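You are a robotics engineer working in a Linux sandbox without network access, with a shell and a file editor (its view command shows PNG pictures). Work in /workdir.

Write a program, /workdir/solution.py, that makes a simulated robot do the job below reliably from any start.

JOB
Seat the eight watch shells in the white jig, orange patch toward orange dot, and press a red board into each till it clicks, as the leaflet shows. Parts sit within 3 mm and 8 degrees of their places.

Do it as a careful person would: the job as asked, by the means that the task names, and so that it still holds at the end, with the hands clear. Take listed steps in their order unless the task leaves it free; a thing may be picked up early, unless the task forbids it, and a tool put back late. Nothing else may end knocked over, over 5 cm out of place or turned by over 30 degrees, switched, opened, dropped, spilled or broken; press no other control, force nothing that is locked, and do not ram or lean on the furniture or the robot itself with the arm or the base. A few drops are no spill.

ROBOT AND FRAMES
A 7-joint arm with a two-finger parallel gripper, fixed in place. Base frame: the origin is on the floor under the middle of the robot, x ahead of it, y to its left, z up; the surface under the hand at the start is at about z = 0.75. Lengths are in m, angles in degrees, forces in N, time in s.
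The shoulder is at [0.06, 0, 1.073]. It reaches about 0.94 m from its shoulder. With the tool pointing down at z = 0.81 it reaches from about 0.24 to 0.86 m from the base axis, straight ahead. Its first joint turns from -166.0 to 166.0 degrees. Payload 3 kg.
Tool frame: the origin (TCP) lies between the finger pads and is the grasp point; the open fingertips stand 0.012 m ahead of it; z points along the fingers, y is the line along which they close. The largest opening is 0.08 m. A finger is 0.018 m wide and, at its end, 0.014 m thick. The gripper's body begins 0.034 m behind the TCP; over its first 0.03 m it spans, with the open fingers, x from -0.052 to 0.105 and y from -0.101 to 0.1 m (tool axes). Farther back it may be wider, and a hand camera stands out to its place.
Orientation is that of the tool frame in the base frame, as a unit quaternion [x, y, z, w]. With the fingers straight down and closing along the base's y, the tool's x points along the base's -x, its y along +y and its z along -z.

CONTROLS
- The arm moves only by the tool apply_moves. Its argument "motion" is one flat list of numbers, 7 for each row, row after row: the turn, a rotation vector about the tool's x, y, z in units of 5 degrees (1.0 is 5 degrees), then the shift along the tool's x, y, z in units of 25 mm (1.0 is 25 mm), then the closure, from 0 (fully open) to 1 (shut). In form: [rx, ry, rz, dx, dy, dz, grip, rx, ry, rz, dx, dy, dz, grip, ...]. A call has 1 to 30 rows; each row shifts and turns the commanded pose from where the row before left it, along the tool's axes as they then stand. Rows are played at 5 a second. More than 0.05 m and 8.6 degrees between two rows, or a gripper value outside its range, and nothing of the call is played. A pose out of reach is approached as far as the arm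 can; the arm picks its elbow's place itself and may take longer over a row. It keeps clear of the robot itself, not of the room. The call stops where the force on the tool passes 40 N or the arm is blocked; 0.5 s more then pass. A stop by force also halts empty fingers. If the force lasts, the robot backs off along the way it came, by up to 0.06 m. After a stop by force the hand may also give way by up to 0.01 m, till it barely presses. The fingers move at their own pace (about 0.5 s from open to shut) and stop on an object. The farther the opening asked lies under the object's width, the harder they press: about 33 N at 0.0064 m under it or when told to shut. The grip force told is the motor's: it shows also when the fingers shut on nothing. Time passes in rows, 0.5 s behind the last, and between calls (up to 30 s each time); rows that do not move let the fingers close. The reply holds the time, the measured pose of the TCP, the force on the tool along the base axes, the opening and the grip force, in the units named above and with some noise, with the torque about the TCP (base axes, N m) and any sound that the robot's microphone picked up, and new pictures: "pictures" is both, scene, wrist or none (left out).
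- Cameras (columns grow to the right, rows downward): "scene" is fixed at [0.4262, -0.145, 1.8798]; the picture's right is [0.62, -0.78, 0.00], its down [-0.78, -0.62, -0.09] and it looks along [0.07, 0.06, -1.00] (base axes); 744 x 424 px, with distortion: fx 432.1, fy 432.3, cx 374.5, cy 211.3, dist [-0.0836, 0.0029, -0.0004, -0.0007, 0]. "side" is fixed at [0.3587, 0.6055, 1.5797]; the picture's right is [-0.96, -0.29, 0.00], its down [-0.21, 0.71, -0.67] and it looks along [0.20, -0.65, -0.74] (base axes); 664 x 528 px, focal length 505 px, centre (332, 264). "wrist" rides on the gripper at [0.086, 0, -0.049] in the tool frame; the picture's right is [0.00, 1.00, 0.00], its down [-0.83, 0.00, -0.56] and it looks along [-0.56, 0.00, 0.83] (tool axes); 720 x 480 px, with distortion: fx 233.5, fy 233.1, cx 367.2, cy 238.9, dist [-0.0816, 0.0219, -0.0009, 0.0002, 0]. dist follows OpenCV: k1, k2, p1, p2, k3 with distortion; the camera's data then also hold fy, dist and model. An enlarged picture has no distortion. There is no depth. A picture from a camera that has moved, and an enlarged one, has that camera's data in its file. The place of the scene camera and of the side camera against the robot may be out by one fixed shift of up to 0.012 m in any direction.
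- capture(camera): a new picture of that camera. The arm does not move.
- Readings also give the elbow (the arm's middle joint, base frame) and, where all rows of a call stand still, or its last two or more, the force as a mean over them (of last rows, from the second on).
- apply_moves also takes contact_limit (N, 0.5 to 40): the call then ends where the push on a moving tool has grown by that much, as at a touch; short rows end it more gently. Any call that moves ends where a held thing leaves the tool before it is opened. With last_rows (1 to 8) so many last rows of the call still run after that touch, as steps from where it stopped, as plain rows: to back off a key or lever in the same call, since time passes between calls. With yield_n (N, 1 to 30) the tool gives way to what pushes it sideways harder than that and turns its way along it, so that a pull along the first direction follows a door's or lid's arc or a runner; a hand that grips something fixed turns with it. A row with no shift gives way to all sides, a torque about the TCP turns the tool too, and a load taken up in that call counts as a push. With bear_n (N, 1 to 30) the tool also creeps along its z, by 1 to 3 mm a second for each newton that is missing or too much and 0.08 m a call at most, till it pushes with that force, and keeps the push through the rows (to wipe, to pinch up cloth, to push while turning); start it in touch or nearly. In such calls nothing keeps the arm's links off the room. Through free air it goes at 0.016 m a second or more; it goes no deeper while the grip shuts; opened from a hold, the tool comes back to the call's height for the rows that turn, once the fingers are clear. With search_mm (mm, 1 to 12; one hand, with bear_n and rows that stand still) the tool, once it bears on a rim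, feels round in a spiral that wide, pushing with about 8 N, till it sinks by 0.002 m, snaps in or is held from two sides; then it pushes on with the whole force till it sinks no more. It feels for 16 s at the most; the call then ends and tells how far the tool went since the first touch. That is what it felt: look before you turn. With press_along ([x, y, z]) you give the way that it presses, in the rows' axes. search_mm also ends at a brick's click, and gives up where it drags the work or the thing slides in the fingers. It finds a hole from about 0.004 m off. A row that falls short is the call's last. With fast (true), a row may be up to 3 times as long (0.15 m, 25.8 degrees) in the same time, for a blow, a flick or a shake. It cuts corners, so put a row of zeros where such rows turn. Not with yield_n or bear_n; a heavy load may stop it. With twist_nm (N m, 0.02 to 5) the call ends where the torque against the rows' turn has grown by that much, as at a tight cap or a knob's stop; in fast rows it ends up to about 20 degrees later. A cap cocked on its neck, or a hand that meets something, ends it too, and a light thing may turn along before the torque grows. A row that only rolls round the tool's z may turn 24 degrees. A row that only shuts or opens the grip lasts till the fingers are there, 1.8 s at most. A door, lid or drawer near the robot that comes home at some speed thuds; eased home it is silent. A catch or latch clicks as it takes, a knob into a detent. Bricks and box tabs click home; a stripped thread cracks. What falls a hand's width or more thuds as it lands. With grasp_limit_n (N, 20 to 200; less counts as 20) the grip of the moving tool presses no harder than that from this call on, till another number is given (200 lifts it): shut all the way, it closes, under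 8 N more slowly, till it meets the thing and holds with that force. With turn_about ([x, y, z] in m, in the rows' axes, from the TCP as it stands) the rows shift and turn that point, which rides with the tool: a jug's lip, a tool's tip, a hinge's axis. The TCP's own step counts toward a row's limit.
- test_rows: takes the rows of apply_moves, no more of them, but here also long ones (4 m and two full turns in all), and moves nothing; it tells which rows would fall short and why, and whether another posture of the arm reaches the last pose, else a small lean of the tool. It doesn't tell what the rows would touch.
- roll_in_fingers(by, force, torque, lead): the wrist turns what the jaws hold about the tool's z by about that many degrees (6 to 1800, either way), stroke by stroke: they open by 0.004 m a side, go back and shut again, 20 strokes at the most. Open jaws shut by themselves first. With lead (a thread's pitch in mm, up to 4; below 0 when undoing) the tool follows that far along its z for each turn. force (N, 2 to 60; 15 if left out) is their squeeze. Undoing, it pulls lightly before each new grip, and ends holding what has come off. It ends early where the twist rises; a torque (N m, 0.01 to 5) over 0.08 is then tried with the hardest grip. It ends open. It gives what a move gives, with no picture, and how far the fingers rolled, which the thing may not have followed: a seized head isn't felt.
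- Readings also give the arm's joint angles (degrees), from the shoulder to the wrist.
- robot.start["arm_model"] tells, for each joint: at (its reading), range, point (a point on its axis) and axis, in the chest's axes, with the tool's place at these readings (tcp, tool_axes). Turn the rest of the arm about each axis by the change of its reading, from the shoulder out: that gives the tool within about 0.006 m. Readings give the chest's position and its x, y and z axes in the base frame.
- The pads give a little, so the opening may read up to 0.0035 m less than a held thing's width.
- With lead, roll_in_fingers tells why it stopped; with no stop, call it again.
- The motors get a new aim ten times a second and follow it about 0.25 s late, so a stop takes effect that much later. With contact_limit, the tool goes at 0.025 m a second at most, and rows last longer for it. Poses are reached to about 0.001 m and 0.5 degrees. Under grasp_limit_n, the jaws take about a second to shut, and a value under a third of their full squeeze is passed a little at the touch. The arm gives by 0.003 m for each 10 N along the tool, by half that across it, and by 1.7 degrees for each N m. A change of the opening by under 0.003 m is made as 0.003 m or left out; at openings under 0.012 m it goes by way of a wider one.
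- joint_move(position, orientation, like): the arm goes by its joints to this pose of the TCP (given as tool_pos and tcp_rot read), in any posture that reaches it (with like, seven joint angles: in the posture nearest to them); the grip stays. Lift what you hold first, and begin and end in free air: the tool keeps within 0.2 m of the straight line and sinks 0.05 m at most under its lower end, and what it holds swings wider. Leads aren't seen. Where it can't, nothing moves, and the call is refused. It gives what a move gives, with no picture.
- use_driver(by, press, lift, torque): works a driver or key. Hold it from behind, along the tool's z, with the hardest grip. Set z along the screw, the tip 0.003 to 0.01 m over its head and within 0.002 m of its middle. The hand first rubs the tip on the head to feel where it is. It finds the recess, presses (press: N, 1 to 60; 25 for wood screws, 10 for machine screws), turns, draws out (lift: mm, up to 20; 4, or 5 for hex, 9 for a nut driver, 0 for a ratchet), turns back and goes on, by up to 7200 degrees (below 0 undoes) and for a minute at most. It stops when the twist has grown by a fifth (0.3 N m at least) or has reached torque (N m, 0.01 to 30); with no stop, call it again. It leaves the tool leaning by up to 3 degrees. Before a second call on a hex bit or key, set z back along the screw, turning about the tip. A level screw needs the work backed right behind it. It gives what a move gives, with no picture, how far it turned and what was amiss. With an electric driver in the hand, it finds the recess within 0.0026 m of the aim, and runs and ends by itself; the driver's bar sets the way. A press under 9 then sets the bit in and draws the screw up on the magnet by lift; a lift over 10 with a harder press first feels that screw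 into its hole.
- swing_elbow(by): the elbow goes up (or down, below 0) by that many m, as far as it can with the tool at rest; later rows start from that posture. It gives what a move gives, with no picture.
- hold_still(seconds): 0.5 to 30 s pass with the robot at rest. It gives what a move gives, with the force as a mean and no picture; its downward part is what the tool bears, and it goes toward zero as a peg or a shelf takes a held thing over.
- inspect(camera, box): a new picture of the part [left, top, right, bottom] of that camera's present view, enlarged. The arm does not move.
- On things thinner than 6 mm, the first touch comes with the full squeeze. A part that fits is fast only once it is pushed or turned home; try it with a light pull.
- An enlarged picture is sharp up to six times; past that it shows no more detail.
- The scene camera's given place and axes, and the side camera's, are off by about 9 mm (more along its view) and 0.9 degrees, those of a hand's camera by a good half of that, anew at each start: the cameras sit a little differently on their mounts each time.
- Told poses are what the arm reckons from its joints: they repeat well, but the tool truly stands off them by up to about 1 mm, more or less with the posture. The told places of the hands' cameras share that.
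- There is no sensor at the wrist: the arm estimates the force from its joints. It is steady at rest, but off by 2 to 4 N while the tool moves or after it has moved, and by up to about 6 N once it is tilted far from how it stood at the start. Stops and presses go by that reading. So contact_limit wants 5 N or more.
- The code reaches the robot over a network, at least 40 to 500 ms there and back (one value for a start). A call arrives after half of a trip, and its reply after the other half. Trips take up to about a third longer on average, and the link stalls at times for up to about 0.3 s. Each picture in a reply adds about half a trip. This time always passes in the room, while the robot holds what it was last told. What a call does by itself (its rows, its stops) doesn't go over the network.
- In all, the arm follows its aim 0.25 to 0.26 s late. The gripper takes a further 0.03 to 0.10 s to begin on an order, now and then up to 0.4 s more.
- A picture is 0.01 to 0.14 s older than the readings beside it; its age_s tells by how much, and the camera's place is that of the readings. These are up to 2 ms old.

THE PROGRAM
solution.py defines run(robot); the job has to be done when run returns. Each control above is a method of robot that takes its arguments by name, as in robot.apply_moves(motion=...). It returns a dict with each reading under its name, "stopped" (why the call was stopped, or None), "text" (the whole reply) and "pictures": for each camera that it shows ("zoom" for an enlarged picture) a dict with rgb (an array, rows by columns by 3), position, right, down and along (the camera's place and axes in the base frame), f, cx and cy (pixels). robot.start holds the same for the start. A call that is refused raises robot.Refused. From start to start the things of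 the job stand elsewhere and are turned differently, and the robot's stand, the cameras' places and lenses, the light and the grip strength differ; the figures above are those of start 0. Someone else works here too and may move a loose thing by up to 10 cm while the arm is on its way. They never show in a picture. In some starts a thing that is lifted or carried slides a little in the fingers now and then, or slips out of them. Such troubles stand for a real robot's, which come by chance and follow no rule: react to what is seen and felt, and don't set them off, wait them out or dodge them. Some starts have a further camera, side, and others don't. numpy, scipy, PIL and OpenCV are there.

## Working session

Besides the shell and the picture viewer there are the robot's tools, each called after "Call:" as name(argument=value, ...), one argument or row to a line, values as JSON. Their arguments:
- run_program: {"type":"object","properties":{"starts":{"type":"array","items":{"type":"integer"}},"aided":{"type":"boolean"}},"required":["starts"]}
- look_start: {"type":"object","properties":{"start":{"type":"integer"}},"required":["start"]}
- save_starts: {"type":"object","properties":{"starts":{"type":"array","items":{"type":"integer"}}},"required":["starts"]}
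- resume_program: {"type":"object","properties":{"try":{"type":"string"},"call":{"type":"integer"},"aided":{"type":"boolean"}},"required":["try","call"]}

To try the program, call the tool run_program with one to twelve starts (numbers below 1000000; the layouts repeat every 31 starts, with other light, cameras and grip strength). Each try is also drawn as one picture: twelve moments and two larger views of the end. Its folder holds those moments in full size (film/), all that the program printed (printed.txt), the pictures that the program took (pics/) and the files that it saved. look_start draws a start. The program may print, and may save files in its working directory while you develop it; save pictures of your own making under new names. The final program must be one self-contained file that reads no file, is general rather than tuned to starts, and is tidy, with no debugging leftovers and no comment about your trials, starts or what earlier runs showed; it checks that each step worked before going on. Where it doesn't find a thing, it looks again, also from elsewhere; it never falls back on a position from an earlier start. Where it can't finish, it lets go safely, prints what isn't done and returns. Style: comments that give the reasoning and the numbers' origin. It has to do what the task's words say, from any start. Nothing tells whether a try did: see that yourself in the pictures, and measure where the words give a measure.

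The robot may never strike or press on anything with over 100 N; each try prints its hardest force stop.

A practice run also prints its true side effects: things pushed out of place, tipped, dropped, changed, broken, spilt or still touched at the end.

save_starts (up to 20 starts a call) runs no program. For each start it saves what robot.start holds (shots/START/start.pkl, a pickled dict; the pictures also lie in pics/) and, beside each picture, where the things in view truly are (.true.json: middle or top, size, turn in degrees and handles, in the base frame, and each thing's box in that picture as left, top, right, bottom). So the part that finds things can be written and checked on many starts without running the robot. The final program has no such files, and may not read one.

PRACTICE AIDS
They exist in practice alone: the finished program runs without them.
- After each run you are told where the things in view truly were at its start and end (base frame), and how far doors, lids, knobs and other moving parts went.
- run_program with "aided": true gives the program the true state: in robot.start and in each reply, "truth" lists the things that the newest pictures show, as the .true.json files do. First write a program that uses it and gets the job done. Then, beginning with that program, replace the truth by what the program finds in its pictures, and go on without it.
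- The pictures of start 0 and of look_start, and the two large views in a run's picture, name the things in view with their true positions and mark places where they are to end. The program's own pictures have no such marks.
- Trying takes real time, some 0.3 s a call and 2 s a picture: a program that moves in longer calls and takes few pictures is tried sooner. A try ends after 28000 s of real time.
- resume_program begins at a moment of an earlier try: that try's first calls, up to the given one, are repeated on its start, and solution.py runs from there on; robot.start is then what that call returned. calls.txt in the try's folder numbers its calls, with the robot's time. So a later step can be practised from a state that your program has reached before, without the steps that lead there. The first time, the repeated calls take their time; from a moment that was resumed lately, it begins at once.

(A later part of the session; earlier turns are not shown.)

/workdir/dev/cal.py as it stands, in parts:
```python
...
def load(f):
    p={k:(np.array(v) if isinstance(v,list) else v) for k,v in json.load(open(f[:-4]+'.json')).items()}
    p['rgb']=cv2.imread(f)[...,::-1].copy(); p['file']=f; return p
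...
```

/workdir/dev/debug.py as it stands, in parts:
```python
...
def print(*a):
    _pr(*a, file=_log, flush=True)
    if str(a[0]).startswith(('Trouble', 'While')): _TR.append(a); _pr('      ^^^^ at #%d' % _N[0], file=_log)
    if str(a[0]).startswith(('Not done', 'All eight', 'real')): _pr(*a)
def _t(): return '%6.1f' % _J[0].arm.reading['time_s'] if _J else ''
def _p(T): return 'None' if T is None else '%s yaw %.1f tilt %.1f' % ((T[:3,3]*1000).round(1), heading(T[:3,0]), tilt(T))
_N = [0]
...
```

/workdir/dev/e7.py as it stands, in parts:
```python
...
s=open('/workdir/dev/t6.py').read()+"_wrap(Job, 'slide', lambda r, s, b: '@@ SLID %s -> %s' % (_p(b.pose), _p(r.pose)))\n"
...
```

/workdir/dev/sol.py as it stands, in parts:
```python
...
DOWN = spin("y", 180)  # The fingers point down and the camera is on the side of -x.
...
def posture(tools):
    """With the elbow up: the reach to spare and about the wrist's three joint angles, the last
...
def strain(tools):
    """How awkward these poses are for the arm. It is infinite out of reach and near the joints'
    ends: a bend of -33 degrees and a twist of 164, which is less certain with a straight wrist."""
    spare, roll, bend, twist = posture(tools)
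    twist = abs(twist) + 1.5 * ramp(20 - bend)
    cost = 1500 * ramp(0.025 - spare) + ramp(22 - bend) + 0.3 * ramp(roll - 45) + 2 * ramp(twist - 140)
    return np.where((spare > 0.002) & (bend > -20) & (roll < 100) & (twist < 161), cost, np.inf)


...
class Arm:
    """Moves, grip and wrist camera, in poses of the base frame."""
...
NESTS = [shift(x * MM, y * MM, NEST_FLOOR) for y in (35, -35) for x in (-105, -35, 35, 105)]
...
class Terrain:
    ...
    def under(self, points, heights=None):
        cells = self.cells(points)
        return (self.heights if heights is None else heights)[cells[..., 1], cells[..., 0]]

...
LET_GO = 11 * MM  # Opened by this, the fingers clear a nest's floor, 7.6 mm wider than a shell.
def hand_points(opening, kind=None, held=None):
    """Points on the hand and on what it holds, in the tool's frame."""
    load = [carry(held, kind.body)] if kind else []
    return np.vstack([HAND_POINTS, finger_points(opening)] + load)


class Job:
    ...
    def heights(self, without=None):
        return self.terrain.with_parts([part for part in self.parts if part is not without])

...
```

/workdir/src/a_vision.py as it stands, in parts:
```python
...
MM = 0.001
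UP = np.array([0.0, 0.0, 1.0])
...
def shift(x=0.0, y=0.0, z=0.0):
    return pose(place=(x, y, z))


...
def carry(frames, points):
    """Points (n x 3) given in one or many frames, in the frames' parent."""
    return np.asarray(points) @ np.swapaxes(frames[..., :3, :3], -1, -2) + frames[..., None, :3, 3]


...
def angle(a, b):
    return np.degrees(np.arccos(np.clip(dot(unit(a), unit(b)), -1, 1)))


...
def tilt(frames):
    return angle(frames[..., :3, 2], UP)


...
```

```bash
cd /workdir && sed -n 420,900p src/d_job.py; cat mk.sh; cat dev/debug.py; cat dev/t6.py; ls dev
```

```text
            arm.settle(shift(z=5.7 * MM) @ goal)
            arm.follow([shift(z=0.2 * MM) @ goal] * 2, pressing=True)
            self.check_load()
            local = inv(seat) @ arm.tool @ self.load.pose
            if arm.clicked or (local[2, 3] < 1.3 * MM and tilt(local) < 3):
                part = self.note(kind, self.look_again(kind, self.release(), 0.008))
                if part is None or part.nest != nest:
                    raise Trouble(f"the {kind.name} didn't stay in its seat")
                return
            arm.move(shift(z=0.008) @ arm.tool, step=2 * MM)
        raise Trouble(f"the {kind.name} doesn't go in as it is held")

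    def press(self, board):
        """Press a board with the shut fingers until it clicks."""
        arm = self.arm
        # The shut fingertips are 26 x 18 mm and only fit lengthwise into the shell.
        on_top = shift(z=BOARD_TOP + TIP) @ spin("z", 90) @ DOWN
        self.travel(shift(z=0.045) @ levelled(board.pose) @ on_top)
        arm.open(0)
        nest, frame = board.nest, self.look_again(BOARD, board.pose, 0.008)
        if frame is None or not self.sits(BOARD, frame, nest):
            board.nest = None
            raise Trouble("the board doesn't lie in its shell")
        touch = levelled(frame) @ on_top
        arm.bear(touch, 33)  # Push fits take up to 25 N; the arm stops itself at 40.
        board.clicked, arm.clicked = arm.clicked, False
        arm.move(shift(z=0.03) @ touch, step=6 * MM)
        if not board.clicked:
            raise Trouble("the board didn't click")

    def loose(self, kind=None):
        return [part for part in self.parts if part.nest is None and kind in (None, part.kind)
                and not self.stuck_near(part.place, 0.008)]

    def stuck_near(self, point, within):
        return any(norm(place - point) < within for place in self.stuck)

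    def in_the_way(self):
        """Loose parts on the plate, or where the last batteries and the fingers stand out over it."""
        return [part for part in self.loose() if np.any(np.all(
            abs(carry(inv(self.jig), part.body)[:, :2] - (0.008, 0)) < (0.142, 0.076), axis=1))]

    def is_done(self, kind, nest):
        part = self.seated(kind, nest)
        return part is not None and (kind is SHELL or part.clicked)

    def is_due(self, kind, nest):
        return (not self.is_done(kind, nest) and (kind is SHELL or self.seated(SHELL, nest))
                and not self.stuck_near((self.jig @ NESTS[nest])[:3, 3], 0.05))

    def fill(self, kind, nest):
        """Get a part of this kind into that nest; a board is also pressed home."""
        if not self.surveyed:
            self.survey()
        for _ in range(len(self.in_the_way())):
            self.pick(self.in_the_way())
            self.check_load()
            self.set_aside()
        if not self.seated(kind, nest):
            choice = self.loose(kind)
            if not choice:
                raise Trouble(f"no loose {kind.name} is to be seen")
            for _ in range(3):
                self.pick(choice)
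                if self.check_load() and self.fits_as_held(nest):
                    break
                choice = [self.set_aside()]
            else:
                raise Trouble(f"the {kind.name} can't be held as it has to go in")
            self.put_in(nest)
        if kind is BOARD:
            self.press(self.seated(BOARD, nest))

    def check_nests(self):
        """Look at each finished module once more."""
        for board in [part for part in self.parts if part.clicked]:
            frame = self.look_at(BOARD, board.place, tries=3)
            if frame is None or not self.sits(BOARD, frame, board.nest):
                self.parts.remove(board)
                raise Trouble("a board has left its seat")

    def free_hand(self):
        """After a mishap: put down what is held, and draw the hand back."""
        arm = self.arm
        try:
            twist = arm.reading["joint angles"][6] + 45
            if abs(twist) > 160:  # At its end, the last joint bars any other move.
                arm.move(arm.tool @ spin("z", -twist / 4))
            self.rise(0.03)
            arm.raise_elbow()
            if abs(arm.reading["joint angles"][4]) > 110 or arm.reading["joint angles"][5] < 3:
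                arm.unwind(self.home)  # The wrist has flipped over.
            if self.load and arm.holding:
                self.check_load()
                self.set_aside()
        except (Trouble, self.robot.Refused) as trouble:
            print(f"While freeing the hand: {trouble}.")
            if self.load and arm.holding:  # Down where it is, until it touches.
                arm.feel(shift(z=self.terrain.table - arm.tool[2, 3]) @ arm.tool, force=6)
                arm.open(arm.opening + 8 * MM)
                arm.follow(line(arm.aim, arm.aim @ shift(z=-HOVER), 5 * MM))
        self.load = None

    def work(self):
        """Go through the leaflet's steps; gives those that are left."""
        steps = [(SHELL, 0), (BOARD, 0), *product((SHELL, BOARD), range(1, len(NESTS)))]
        failures, calibrated = Counter(), False
        while sum(failures.values()) < 30:
            step = None
            try:
                if not calibrated:
                    self.find_jig()
                    calibrated = True
                step = next((step for step in steps if self.is_due(*step) and failures[step] < 6), None)
                if step is None:
                    self.check_nests()
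                    self.travel(self.home)
                    break
                self.fill(*step)
            except (Trouble, self.robot.Refused) as trouble:
                print(f"Trouble: {trouble}.")
                failures[step] += 1
                self.surveyed = False
                self.free_hand()
        return [step for step in steps if not self.is_done(*step)]


def run(robot):
    left = Job(robot).work()
    if left:
        print("Not done:", ", ".join(f"{kind.name} in nest {nest + 1}" for kind, nest in left))
    else:
        print("All eight shells are seated, and each board has clicked home.")
#!/bin/sh
# mk.sh [extra files]: builds solution.py
cd /workdir; cat src/a_vision.py src/b_arm.py src/c_place.py src/d_job.py > dev/sol.py; cat dev/sol.py "$@" > solution.py; python3 -m py_compile solution.py && wc -l dev/sol.py; rm -rf __pycache__


# ======== practice-only logging ========
import time as _time, traceback as _tb, pickle as _pk
np.set_printoptions(suppress=True, linewidth=200)
_J = []
_calls = open('readings.txt', 'w')
_pr, _log, _TR = print, open('log.txt', 'w'), []
def print(*a):
    _pr(*a, file=_log, flush=True)
    if str(a[0]).startswith(('Trouble', 'While')): _TR.append(a); _pr('      ^^^^ at #%d' % _N[0], file=_log)
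    if str(a[0]).startswith(('Not done', 'All eight', 'real')): _pr(*a)
def _t(): return '%6.1f' % _J[0].arm.reading['time_s'] if _J else ''
def _p(T): return 'None' if T is None else '%s yaw %.1f tilt %.1f' % ((T[:3,3]*1000).round(1), heading(T[:3,0]), tilt(T))
_N = [0]
def _wrap(cls, name, after=None, before=None):
    f = getattr(cls, name) if isinstance(cls, type) else cls[name]
    def g(*a, **k):
        if before: print(_t(), '#%d' % _N[0], name, '>', before(*a, **k))
        r = f(*a, **k)
        if after:
            s = after(r, *a, **k)
            if s is not None: print(_t(), '#%d' % _N[0], '  ', name, s)
        return r
    if isinstance(cls, type): setattr(cls, name, g)
    else: cls[name] = g
_S = [0]
_rf = refine
def refine(*a, **k):
    r = _rf(*a, **k); _S[0] = max(_S[0], r[0]); return r
def _share():
    s = _S[0]; _S[0] = 0; return 'share %.2f' % s
_wrap(Job, '__init__', lambda r, s, robot: _J.append(s))
_wrap(Job, 'fill', before=lambda s, k, n: '======== %s %d' % (k.name, n))
_wrap(Job, 'look_at', lambda r, s, k, p, **kw: '%s near %s: %s %s' % (k.name, p.round(3), _p(r), _share()))
_wrap(Job, 'look_again', lambda r, s, k, g, *a: '%s: %s %s | vs guess %s' % (k.name, _p(r), _share(), '' if r is None else _p(inv(g) @ r)))
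_wrap(Job, 'pick', lambda r, s, parts: 'held %s w %.1f joints %s' % (_p(inv(s.load.pose) @ DOWN), s.arm.opening*1000, s.arm.reading['joint angles']))
_wrap(Job, 'set_aside', lambda r, s: _p(r.pose), before=lambda s: 'ASIDE')
_wrap(Job, 'find_seat', lambda r, s, k, n: 'vs nest ' + _p(inv(s.jig @ NESTS[n]) @ r) + str(s.arm.reading['joint angles']))
_wrap(Job, 'note', lambda r, s, k, f: None if r is None or r.nest is None else 'IN NEST %d %s %s' % (r.nest, k.name, _p(inv(s.jig @ NESTS[r.nest]) @ f)))
def _sv(r, s):
    h = s.heights(); cv2.imwrite('map%d.png' % s.surveys, np.uint8(np.clip((h - s.terrain.table) * 7000 + 30, 0, 255))[::-1])
    _pk.dump(dict(jig=s.jig, corr=s.arm.correction, heights=cv2.imencode('.png', np.uint16(s.terrain.heights*10000))[1], parts=[(p.kind.name, p.pose, p.nest) for p in s.parts]), open('survey%d.pkl' % s.surveys, 'wb'))
    return 'SURVEY blue %s leaflet %s parts %s' % ([_p(b) for b in s.terrain.blue], None if s.terrain.leaflet is None else s.terrain.leaflet[:2].round(3).tolist(), Counter(p.kind.name for p in s.parts))
_wrap(Job, 'survey', _sv)
_wrap(Arm, 'feel', lambda r, s, g, *a, **k: 'left %s F %s %s' % (((s.tool[:3,3]-g[:3,3])*1000).round(1), s.reading['ft_force'], s.reading['stopped'] or ''))
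def _fo(r, s, poses, pressing=False, **k):
    R = s.reading
    if R['stopped'] or R.get('heard'): return 'stopped=%s heard=%s F %s at %s j %s' % (R['stopped'], R.get('heard'), R['ft_force'], R['tool_pos'], R['joint angles'])
_wrap(Arm, 'follow', _fo)
_wrap(globals(), 'spot_jig', lambda r, v: _p(r))
def _cal(r, views, jig):
    out = 'corr %s %s jig %s' % (Rotation.from_matrix(r[0][:3,:3]).as_rotvec(degrees=True).round(2), (r[0][:3,3]*1000).round(2), _p(r[1]))
    for v in views:
        d = measure_dots(v, r[1]); m = dot_misses(v, r[1], d).reshape(-1, 2)
        out += '\n      %d dots' % len(d) + ('' if not d else ' mean %s sd %s' % (m.mean(0).round(2), m.std(0).round(2)))
    return out
_wrap(globals(), 'calibrate', _cal)
class _R:
    def __init__(s, r): s.r = r; s.start = r.start; s.Refused = r.Refused
    def __getattr__(s, n):
        def f(**k):
            r = getattr(s.r, n)(**k); _N[0] += 1
            _pr(_N[0], n, len(k.get('motion', [])) // 7, *[r.get(q) for q in ('tool_pos', 'tcp_rot', 'ft_force', 'gripper_width', 'gripper_force', 'joint angles', 'stopped')], file=_calls, flush=True)
            return r
        return f
_run = run
def run(robot):
    t = _time.time(); c = _time.process_time()
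    _run(_R(robot)); print('real', round(_time.time() - t), 'cpu', round(_time.process_time() - c), 'troubles', len(_TR))
_wo = ways_out
def ways_out(L):
    r = _wo(L)
    if r: print('@@', _t(), 'WEDGED', _p(L), 'n', (L[:2,2]*57).round(1), [[(f.round().tolist(), t.round().tolist(), round(l*1000)) for f, t, l in w] for w in r[:2]])
    return r
_ea = Arm.ease
def _ease(s, f, t, l):
    a, n = s.tool, _N[0]; _ea(s, f, t, l); R = _J[0].jig[:3, :3]
    print('@@', _t(), 'ease', (f @ R).round(), (t @ R).round(), 'calls', _N[0] - n, 'went', ((s.tool - a)[:3, 3] @ R / MM).round(1), 'turn %.0f' % apart(a, s.tool)[1], 'w %.1f' % (s.opening / MM), 'grip', s.reading['gripper_force'])
Arm.ease = _ease
_wrap(Job, 'slide', lambda r, s, b: '@@ SLID %s -> %s' % (_p(b.pose), _p(r.pose)))
base.py
cal.py
debug.py
ds.pkl
ds.py
dv.py
dv2.py
e1.py
e2.py
e3.py
e4.py
e5.py
e6.py
e7.py
e8.py
ed.py
exp1.py
fh.py
fitm.py
gs.py
joint.py
k9.py
lf.py
lf2.py
mc.py
mc2.py
mc3.py
mc4.py
mc5.py
mc6.py
mc7.py
mont.py
ov.py
pc.py
po.py
sol.py
sol_old.py
sv.py
t1.py
t10.py
t2.py
t3.py
t4.py
t5.py
t6.py
t6b.py
t7.py
t7p.py
t8.py
t9.py
tb.py
tb2.py
tb3.py
tv.py
wl.sh
```

View /workdir/runs/039_start30/film.png

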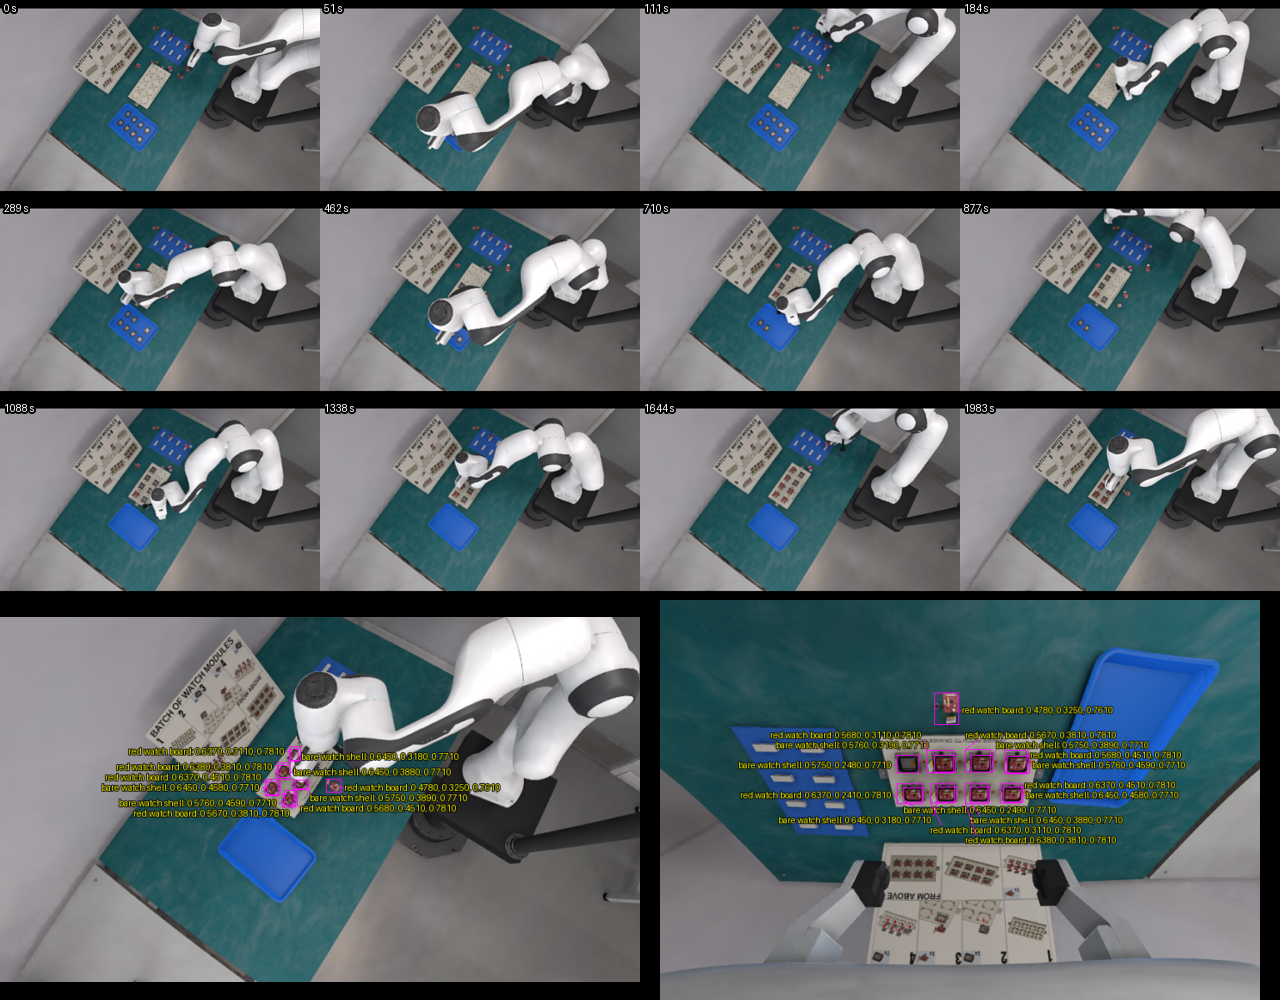

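View /workdir/runs/039_start317/film.png

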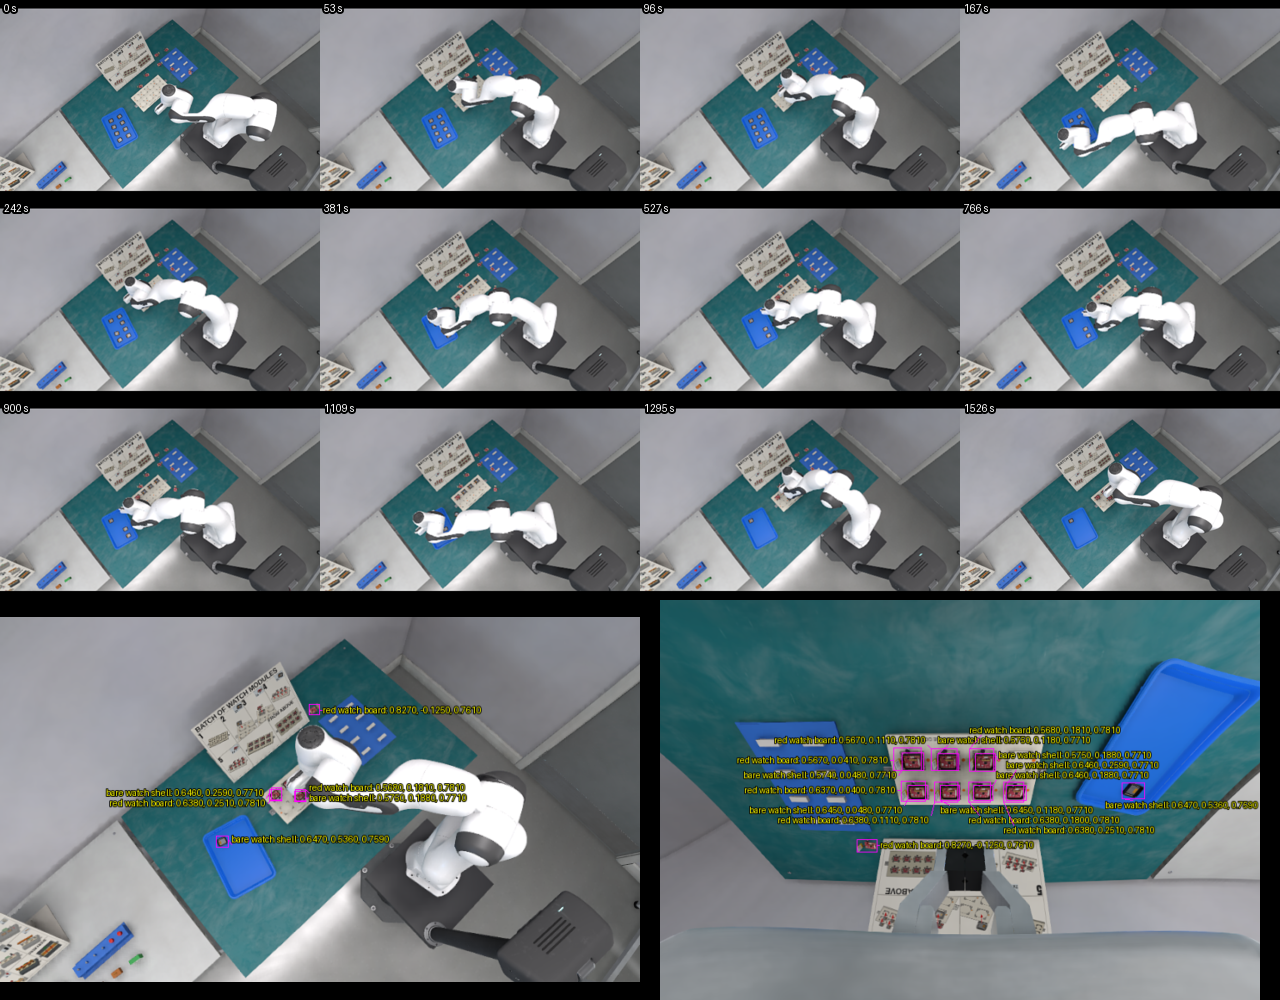

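```bash
cd /workdir && sed -n 60,480p src/a_vision.py; head -20 runs/039_start30/calls.txt; ls runs/039_start30/pics | head; ls runs/039_start30/pics | wc -l
```

```text
    return pose(Rotation.from_rotvec(six[:3]).as_matrix(), six[3:])


def carry(frames, points):
    """Points (n x 3) given in one or many frames, in the frames' parent."""
    return np.asarray(points) @ np.swapaxes(frames[..., :3, :3], -1, -2) + frames[..., None, :3, 3]


def unit(vectors):
    return vectors / np.maximum(norm(vectors, axis=-1, keepdims=True), 1e-12)


def dot(a, b):
    return np.sum(a * b, axis=-1)


def angle(a, b):
    return np.degrees(np.arccos(np.clip(dot(unit(a), unit(b)), -1, 1)))


def heading(vectors):
    return np.degrees(np.arctan2(vectors[..., 1], vectors[..., 0]))


def tilt(frames):
    return angle(frames[..., :3, 2], UP)


def levelled(frame):
    return shift(*frame[:3, 3]) @ spin("z", heading(frame[:3, 0]))


def apart(a, b):
    """The distance and the angle between two poses."""
    turn = Rotation.from_matrix(a[:3, :3].T @ b[:3, :3])
    return norm(a[:3, 3] - b[:3, 3]), np.degrees(turn.magnitude())


def lattice(xs, ys, zs):
    """All points with these coordinates, which are in mm."""
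    return np.array(list(product(xs, ys, zs)), float) * MM


# ---------------------------------------------------------------- pictures

class View:
    """A picture with its camera; `correction` leads from its told pose to its true one."""

    def __init__(self, picture, correction=np.eye(4)):
        self.rgb = np.asarray(picture["rgb"], np.float32)
        axes = np.column_stack([picture[key] for key in ("right", "down", "along")])
        self.told = pose(Rotation.from_matrix(axes).as_matrix(), picture["position"])
        self.pose = self.told @ correction
        self.focal = np.array([picture["f"], picture.get("fy", picture["f"])])
        self.centre = np.array([picture["cx"], picture["cy"]])
        self.dist = np.array(picture.get("dist", np.zeros(5)), float)
        self.size = np.array(self.rgb.shape[1::-1])
        self.fingers = np.zeros(self.rgb.shape[:2], np.float32)  # 1 where they hide the view.

    def project(self, points):
        local = (points - self.pose[:3, 3]) @ self.pose[:3, :3]
        # Clipping sends what is beside or behind the camera far out of the picture.
        x, y = (np.clip(local[..., i] / np.maximum(local[..., 2], 1e-6), -3, 3) for i in (0, 1))
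        k1, k2, p1, p2, k3 = self.dist
        r2 = x * x + y * y
        gain = 1 + r2 * (k1 + r2 * (k2 + r2 * k3))
        bent = [x * gain + 2 * p1 * x * y + p2 * (r2 + 2 * x * x),
                y * gain + 2 * p2 * x * y + p1 * (r2 + 2 * y * y)]
        return np.stack(bent, -1) * self.focal + self.centre

    def on_plane(self, pixels, z):
        """Where the rays of these pixels meet the level plane at z."""
        bent = ((np.asarray(pixels, float) - self.centre) / self.focal).reshape(-1, 1, 2)
        flat = cv2.undistortPointsIter(bent, np.eye(3), self.dist, None, None,
                                       (cv2.TERM_CRITERIA_COUNT, 20, 0)).reshape(-1, 2)
        rays = np.column_stack([flat, np.ones(len(flat))]) @ self.pose[:3, :3].T
        return self.pose[:3, 3] + rays * (z - self.pose[2, 3]) / np.minimum(rays[:, 2:], -1e-3)

    def shows(self, points, border=2):
        pixels = self.project(points)
        return np.all((pixels >= border) & (pixels < self.size - border), axis=-1)

    def scale(self, point):
        """Pixels for each metre at this point."""
        return self.focal[0] / max((point - self.pose[:3, 3]) @ self.pose[:3, 2], 0.03)


def sample(image, pixels):
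    return cv2.remap(image, pixels.astype(np.float32), None, cv2.INTER_LINEAR,
                     borderMode=cv2.BORDER_REPLICATE)


def colours(rgb):
    """Masks of the colours at the work place, as ratios so that shade doesn't matter."""
    r, g, b = np.moveaxis(rgb + 4.0, -1, 0)
    pale = np.maximum(g, b) < 1.25 * r  # White under any cast; the table has 1.4 even in glare.
    blue = ~pale & (b > 1.45 * g)       # The table has about 1.1, tray and mat 1.7 or more.
    return {"pale": pale, "blue": blue, "table": ~pale & ~blue & (g > 1.25 * r),
            "red": (r > 1.35 * g) & (r > g + 14) & (b > 0.85 * g),
            "orange": (r > 1.6 * b) & (r > 1.2 * g) & (g > 1.05 * b) & (r > 50)}


def blobs(mask, least):
    """The pixels (column, row) of each patch of at least so many, the largest first."""
    _, labels, stats, _ = cv2.connectedComponentsWithStats(mask.astype(np.uint8))
    order = 1 + np.argsort(-stats[1:, cv2.CC_STAT_AREA])
    return [np.argwhere(labels == i)[:, ::-1] for i in order if stats[i, cv2.CC_STAT_AREA] >= least]


def peaks(score, spacing, least, most):
    """The highest points (column, row) of an image, at least `spacing` pixels apart."""
    score, found = score.astype(np.float32), []
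    while len(found) < most:
        _, value, _, where = cv2.minMaxLoc(score)
        if value <= least:
            break
        found.append(np.array(where))
        cv2.circle(score, where, int(spacing), float(least) - 1, -1)
    return found


# ---------------------------------------------------------------- the parts

# Weights on red, green and blue that are higher inside an edge than outside it.
RED, NOT_RED, ORANGE, BRIGHT = (1, -1, 0), (-1, 1, 0), (1, 0, -1), (0.6, 0.4, 0)
OUTLINE, BOLD, FINE = range(3)


def polygon_edges(corners, top, foot, tint, role, spacing=1.0):
    """Samples along an anticlockwise polygon (mm): x, y, top, foot, normal, tint, role."""
    corners, rows = np.array(corners, float), []
    for a, b in zip(corners, np.roll(corners, -1, axis=0)):
        count = max(1, int(norm(b - a) / spacing))
        along = unit(b - a)
        rows += [[*(a + (b - a) * (i + 0.5) / count), top, foot, along[1], -along[0], *tint, role]
                 for i in range(count)]
    return rows


def box_edges(x, y, length, width, *rest):
    corners = np.array([(-1, -1), (1, -1), (1, 1), (-1, 1)]) * (length / 2, width / 2)
    return polygon_edges(corners + (x, y), *rest)


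def disc_edges(x, y, radius, z, tint, count):
    turns = np.arange(count) * 2 * np.pi / count
    return [[x + radius * c, y + radius * s, z, z, c, s, *tint, FINE]
            for c, s in zip(np.cos(turns), np.sin(turns))]


class Kind:
    """A sort of part. Its frame lies in the middle of its underside, with the jig's axes
    when it is seated.

    edges: what is fitted in pictures. mark: a patch of colour (place, tint, radius) that
    leads the search. handle: points of what the pads take; grip_at: its middle, which is to
    lie grip_depth ahead of the TCP. grips: closing axis, width and cost, the one that it is
    put in with first. play: the gap at each open finger. pitch: the hand's, for the best view
    of it. side_cost: for the camera on its +y side, which the last joint can't bring to a
    board's seat. body: points on its hull. seat_z: its height over the nest's floor.
    """

    def seen_edges(self, eye, rough):
        """Points, normals and tints of the edges to fit from `eye` (in the part's frame)."""
        points, role = self.edges[:, :3] * MM, self.edges[:, 9]
        normals = np.column_stack([self.edges[:, 4:6], np.zeros(len(points))])
        facing = dot(eye - points, normals) > 0
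        # A raised block meets its ground at its foot on the near side, at its top on the far one.
        points[facing, 2] = self.edges[facing, 3] * MM
        # Fine marks would be mixed up from afar; the near outline is blurred by the side face.
        use = role != FINE if rough else ~(facing & (role == OUTLINE))
        use &= ~self.hidden(points, normals, eye)
        return points[use], normals[use], self.edges[use, 6:9]


class Shell(Kind):
    """38 x 32 x 9.2 mm with an opening of 33.6 x 27.6; the patch lies toward -x."""
    name = "shell"
    edges = np.array(
        box_edges(0, 0, 26.75, 20.75, 3.2, 3.2, BRIGHT, BOLD, 1.2)      # Grey floor.
        + box_edges(-8.58, 0, 7.8, 12.05, 3.43, 3.43, ORANGE, BOLD)     # Patch.
        + [row for x, y in product((-16.23, 16.23), (-13.23, 13.23))    # Brass screws.
           for row in disc_edges(x, y, 0.74, 9.15, BRIGHT, 10)])
    mark = np.array([-8.0, 0, 3.5]) * MM, ORANGE, 3 * MM
    handle = np.vstack([lattice(range(-15, 16, 2), (-16, 16), range(2, 10)),
                        lattice((-19, 19), range(-11, 12, 2), range(2, 10))])
    grip_at, grip_depth = np.array([0, 0, 7.0]) * MM, 7.2 * MM  # The tips stay 2.2 mm up.
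    grips = [((0, 1, 0), 32 * MM, 0), ((1, 0, 0), 38 * MM, 30)]
    body = lattice(np.linspace(-18, 18, 13), np.linspace(-15, 15, 11), (0, 9.3))
    play, pitch, side_cost, seat_z = 3 * MM, 0, 0, 0.0

    def hidden(self, points, normals, eye):
        """What lies behind the near wall."""
        at_rim = points + (eye - points) * (9.2 * MM - points[:, 2:]) / (eye[2] - points[:, 2:])
        return (points[:, 2] < 9 * MM) & np.any(abs(at_rim[:, :2]) > (16.2 * MM, 13.2 * MM), axis=1)


class Board(Kind):
    """31.5 x 25.5 x 1 mm; the battery stands beyond +x and leans out, the motor lies beyond -y."""
    name = "board"
    pieces = np.array([(-1.7, 1.73, 5.15, 5.15, 1.97),      # x, y, length, width, top: black chip,
                       (-12.46, -0.87, 2.73, 11.35, 2.67),  # long socket,
                       (-1.91, -4.05, 15.6, 3.8, 2.55),     # gold row,
                       (-1.8, -9.6, 6.95, 2.75, 2.6),       # short socket,
                       (7.64, -6.7, 3.05, 2.68, 1.6),       # small chip,
                       (5.2, -23.0, 8.0, 8.0, 5.2)])        # motor.
    edges = np.array(
        polygon_edges([(-15.83, -12.83), (15.83, -12.83), (15.83, 12.83), (-11.0, 12.83),
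                       (-15.83, 8.0)], 0.95, 0.5, RED, OUTLINE, 1.2)
        + [row for piece in pieces[:-1] for row in box_edges(*piece, 1, NOT_RED, BOLD, 1.1)]
        + box_edges(11.16, 5.16, 3.6, 4.5, 2.68, 2.68, NOT_RED, FINE)   # Silver can.
        + disc_edges(-13.2, -10.23, 1.46, 1.1, NOT_RED, 12)             # Gold rings and a pad.
        + disc_edges(12.23, 10.2, 1.46, 1.1, NOT_RED, 12)
        + disc_edges(-7.44, -11.13, 0.82, 1.1, NOT_RED, 6)
        + [row for x, y in ((-6.87, 10.55), (4.24, 10.55), (8.68, 10.55), (-2.42, 8.38), (-9.1, -9.2))
           for row in box_edges(x, y, 0.96, 1.7, 1.1, 1.1, NOT_RED, FINE)]  # Small white marks.
        + [row for x, y in ((-2.03, 10.9), (-8.7, 4.33), (-8.7, -0.1), (2.45, 2.12), (11.33, -8.8))
           for row in box_edges(x, y, 1.7, 0.96, 1.1, 1.1, NOT_RED, FINE)])
    mark = np.array([1.0, 1.5, 1.0]) * MM, RED, 9 * MM
    motor = np.array([5.0, -22.0, 3.0]) * MM
    battery = shift(26.3 * MM, 0, 11.5 * MM) @ spin("z", 6) @ spin("y", 14)  # 3.6 x 16 x 19 mm.
    handle = carry(battery, lattice((-1.8, 1.8), range(-8, 9, 2), np.arange(-9, 9.5, 1.0)))
    grip_at, grip_depth = carry(battery, [(0, 0, 5 * MM)])[0], 3 * MM  # The tips clear a shell's rim.
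    # Held by its edges the battery swivels at a touch, so that grip only serves to fetch it.
    grips = [(battery[:3, 0], 3.6 * MM, 0), (battery[:3, 1], 16 * MM, 100)]
    body = np.vstack([lattice(np.linspace(-15, 15, 11), np.linspace(-12, 12, 9), (0, 2.8)),
                      lattice((2, 5, 8), range(-27, -11, 3), (5.5,)),   # Motor and its leads.
                      lattice((15, 18, 21), (-2, 2), (7,)),             # Battery leads.
                      carry(battery, lattice((-1.8, 1.8), np.linspace(-8, 8, 6), (-9, -3, 3, 9.5)))])
    play, pitch, side_cost = 4.5 * MM, 12, 30
    seat_z = 4.7 * MM  # It lies at 5.1 mm and clicks down to 4.3.

    def hidden(self, points, normals, eye):
        """Edges with no red to be seen beside them, for a piece or the battery in the way."""
        beside = points + np.where(self.edges[:, 9:] == OUTLINE, -0.4, 0.4) * MM * normals
        heights = np.array([1, 1.5, 1.9, 2.5, 3.8, 5])[:, None, None] * MM
        rays = (beside + (eye - beside) * (heights - beside[:, 2:]) / (eye[2] - beside[:, 2:])) / MM
        covered = np.any(abs(rays[0, :, :2]) > (15.8, 12.8), axis=1)
        for x, y, length, width, top in self.pieces:
            covered |= np.all(abs(rays - (x, y, 0)) < (length / 2, width / 2, top), axis=2).any(axis=0)
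        points, eye = carry(inv(self.battery), points), carry(inv(self.battery), [eye])[0]
        crossing = points + (eye - points) * points[:, :1] / (points[:, :1] - max(eye[0], 1e-6))
        return covered | ((eye[0] > 0) & (abs(crossing[:, 1]) < 9.5 * MM) & (crossing[:, 2] < 13 * MM))


SHELL, BOARD = Shell(), Board()
BOARD_TOP = 2.8 * MM  # Its highest pieces, which take the press.
CATCHES = 5.1 * MM    # How high it lies in its shell before the click.
# Shares of edges met: a right pose in plain view has over 0.7, a wrong one under 0.35.
FAIR_FIT, GOOD_FIT = 0.5, 0.7


def refine(view, kind, frame, reaches=(2.5, 1.5, 1.1, 0.6, 0.45, 0.45)):
    """Draw a pose onto the edges in an enlarged picture, seeking them within ever smaller
    reaches (mm). Gives the share of edges that were met, and the pose."""
    share = 0.0
    for reach in reaches:
        eye = (inv(frame) @ view.pose)[:3, 3]
        points, normals, tints = kind.seen_edges(eye, rough=reach > 1)
        if eye[2] < 0.2 * norm(eye) or len(points) < 30:
            return 0.0, frame
        pixels = view.project(carry(frame, points))
        inside = view.shows(carry(frame, points)) & (sample(view.fingers, pixels[None])[0] < 0.5)
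        along = unit(view.project(carry(frame, points + 1e-4 * np.cross(UP, normals))) - pixels)
        across = np.column_stack([-along[:, 1], along[:, 0]])
        per_mm = view.scale(frame[:3, 3]) * MM
        step = max(reach * per_mm, 3.0) / 12
        soft = cv2.GaussianBlur(view.rgb, (0, 0), max(0.8, step))
        lines = pixels[:, None] + across[:, None] * step * np.arange(-14, 15)[:, None]
        profile = dot(sample(soft, lines), tints[:, None])
        fall = profile[:, :-2] - profile[:, 2:]
        crests = fall[:, 1:-1] * (fall[:, 1:-1] >= np.maximum(fall[:, :-2], fall[:, 2:]))
        best = 1 + np.argmax(crests * np.exp(-(np.arange(-12, 13) / 16) ** 2), axis=1)
        before, top, after = (fall[np.arange(len(best)), best + i] for i in (-1, 0, 1))
        vertex = np.clip((after - before) / np.maximum(2 * (2 * top - before - after), 1e-6), -1, 1)
        found = pixels + across * ((best - 13 + vertex) * step)[:, None]
        clear = inside & (top >= np.maximum(before, after))
        clear &= top > max(0.2 * np.percentile(top, 75), 0.8)
        # Gauss-Newton with Cauchy weights; the damping (mm, and 20 mm for a radian) holds
        # what a picture barely tells.
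        for _ in range(4):
            to_camera = inv(view.pose) @ frame
            local = carry(to_camera, points)
            flat = local[:, :2] / local[:, 2:]
            miss = dot(found - flat * view.focal - view.centre, across)
            slope = np.column_stack([across, -dot(across, flat)]) * view.focal[0] / local[:, 2:]
            slope = slope @ to_camera[:3, :3]
            jacobian = np.hstack([np.cross(points, slope), slope])
            weighted = jacobian.T * clear / (1 + (miss / (2.5 * step)) ** 2) ** 2
            damping = np.diag(np.repeat([20.0, 1 / MM], 3) * per_mm) ** 2 * 0.02 * reach ** 2
            frame = frame @ nudge(np.linalg.solve(weighted @ jacobian + damping, weighted @ miss))
        met = clear & (abs(miss) < max(0.12 * per_mm, 0.8))
        share = met.sum() / max(inside.sum(), 0.65 * len(points))
    return share, frame


def best_fit(fits):
    return max(fits, key=lambda fit: fit[0])


# Turns to try in a search: every 12 degrees about the vertical, level and tilted all round.
SEARCH_TURNS = np.concatenate(
    [spin("z", way) @ spin("y", lean) @ spin("z", np.arange(0, 360, 12) - way)
     for lean, ways in ((0, 1), (16, 6), (32, 10)) for way in np.arange(ways) * 360 / ways])


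def search(view, kind, near, within):
    """The best fit (share, pose) of a part in any turn, up to `within` from a point."""
    place, tint, radius = kind.mark
    shrink = min(1.0, 1 / (view.scale(near) * 0.6 * MM))  # Down to 0.6 mm a pixel.
    per_metre = view.scale(near) * shrink
    small = cv2.resize(view.rgb, None, fx=shrink, fy=shrink, interpolation=cv2.INTER_AREA)
    glow = np.clip(small @ np.float32(tint) / (small.mean(axis=2) + 20) - 0.12, 0, 0.25)
    glow = cv2.GaussianBlur(glow, (0, 0), radius * per_metre, borderType=cv2.BORDER_CONSTANT)
    rows, columns = np.indices(glow.shape)
    middle = view.project(near) * shrink
    glow[np.hypot(columns - middle[0], rows - middle[1]) > (within + 0.01) * per_metre] = 0
    small = cv2.GaussianBlur(small, (0, 0), 0.7 * MM * per_metre)
    points, normals, tints = (a[::2] for a in kind.seen_edges(UP, rough=True))
    offsets = lattice(np.arange(-6, 6.1, 1.5), np.arange(-6, 6.1, 1.5), [0])[:, :2] * per_metre
    fits = [(0.0, None)]
    for peak in peaks(glow, 0.025 * per_metre, max(0.01, 0.4 * glow.max()), 3):
        anchor = view.on_plane([(peak + 0.5) / shrink], near[2] + place[2])[0]
        frames = shift(*anchor) @ SEARCH_TURNS @ shift(*-place)
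        inner, outer = (view.project(carry(frames, points + side * MM * normals)) * shrink - 0.5
                        for side in (-1, 1))
        scores = np.array([
            np.tanh(np.einsum("fpc,pc->fp", sample(small, inner + offset)
                              - sample(small, outer + offset), tints) / 30).mean(axis=1)
            for offset in offsets])
        tried = []
        for index in np.argsort(-scores.max(axis=0)):
            if any(apart(frames[index], other)[1] < 25 for other in tried):
                continue
            tried.append(frames[index])
            move = view.pose[:3, :2] @ offsets[np.argmax(scores[:, index])] / per_metre
            fits.append(refine(view, kind, shift(*move) @ frames[index]))
            if len(tried) == 10 or fits[-1][0] > GOOD_FIT:
                break
        if best_fit(fits)[0] > FAIR_FIT:
            break
    frame = best_fit(fits)[1]
    if frame is not None:
        # A flat thing looks nearly the same with its normal mirrored in the line of sight.
        sight = unit(view.pose[:3, 3] - frame[:3, 3]) @ frame[:3, :3]
        mirror = unit(np.cross(UP, sight)) * 2 * np.radians(angle(UP, sight))
        fits += [refine(view, kind, frame @ nudge([*turn, 0, 0, 0])) for turn in (0 * UP, mirror)]
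        fits.append(refine(view, kind, best_fit(fits)[1]))  # The distance settles slowest.
    return best_fit(fits)


def locate(view, kind, guess, within):
    """The pose of a part that should be about at `guess`, or None."""
    fits = [refine(view, kind, guess), refine(view, kind, guess, (0.9, 0.7, 0.6, 0.45, 0.45))]
    for rise in (0, -4, 4, -8, 8):  # A search counts on the height, which a slide changes.
        if best_fit(fits)[0] < (FAIR_FIT if rise else GOOD_FIT):
            fits.append(search(view, kind, guess[:3, 3] + rise * MM * UP, within))
    share, frame = best_fit(fits)
    return frame if share > FAIR_FIT and apart(frame, guess)[0] < within else None

1 1.4 s capture
2 4.9 s apply_moves
3 5.2 s capture
4 9.5 s apply_moves
5 9.8 s capture
6 13.2 s apply_moves
7 14.4 s apply_moves
8 14.7 s capture
9 21.5 s apply_moves
10 21.8 s capture
11 25.0 s apply_moves
12 25.3 s capture
13 30.1 s apply_moves
14 30.4 s capture
15 35.2 s apply_moves
16 35.5 s capture
17 38.9 s apply_moves
18 39.2 s capture
19 41.1 s apply_moves
20 45.8 s apply_moves
000_scene.json
000_scene.png
000_side.json
000_side.png
000_wrist.json
000_wrist.png
001_scene.json
001_scene.png
003_wrist.json
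003_wrist.png
560
```

```bash
cd /workdir && cp -r src src_038 && cat >> dev/debug.py <<'EOF'
EOF
cat > dev/t11.py <<'EOF'
_fah = Job.fits_as_held
def _fits(s, nest, slack=0):
    r = _fah(s, nest, slack)
    if not r:
        kind = s.load.kind
        tool = NESTS[nest] @ shift(z=kind.seat_z) @ inv(s.load.pose)
        P = carry(s.jig @ tool, hand_points(s.arm.opening + LET_GO)); h = s.heights()
        d = s.terrain.under(P, h) - P[:, 2]; i = np.argmax(d)
        print('@@', _t(), 'NOFIT nest', nest, 'axis %.1f tilt %.1f cam %.1f' % (abs(angle(tool[:3, 1], np.array(kind.grips[0][0])) - 90), tilt(tool), angle(tool[:3, 0], UP)),
              'strain', strain(s.jig @ tool), np.round(posture(s.jig @ tool), 3), 'worst point', (hand_points(s.arm.opening + LET_GO)[i] / MM).round(1), 'in jig', (carry(inv(s.jig), P[i:i+1])[0] / MM).round(1), 'deep %.1f' % (d[i] / MM))
    return r
Job.fits_as_held = _fits
_fol = Arm.follow
def _follow(s, poses, *a, **k):
    r = _fol(s, poses, *a, **k)
    if 'out of reach' in s.reading['text']: print('@@', _t(), '#%d' % _N[0], 'REACH goal', _p(poses[-1] @ DOWN), np.round(posture(poses[-1]), 3), repr(s.reading['text'][:900]))
    return r
Arm.follow = _follow
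EOF
./mk.sh dev/debug.py dev/t6.py dev/t11.py
```

```text
1556 dev/sol.py
```

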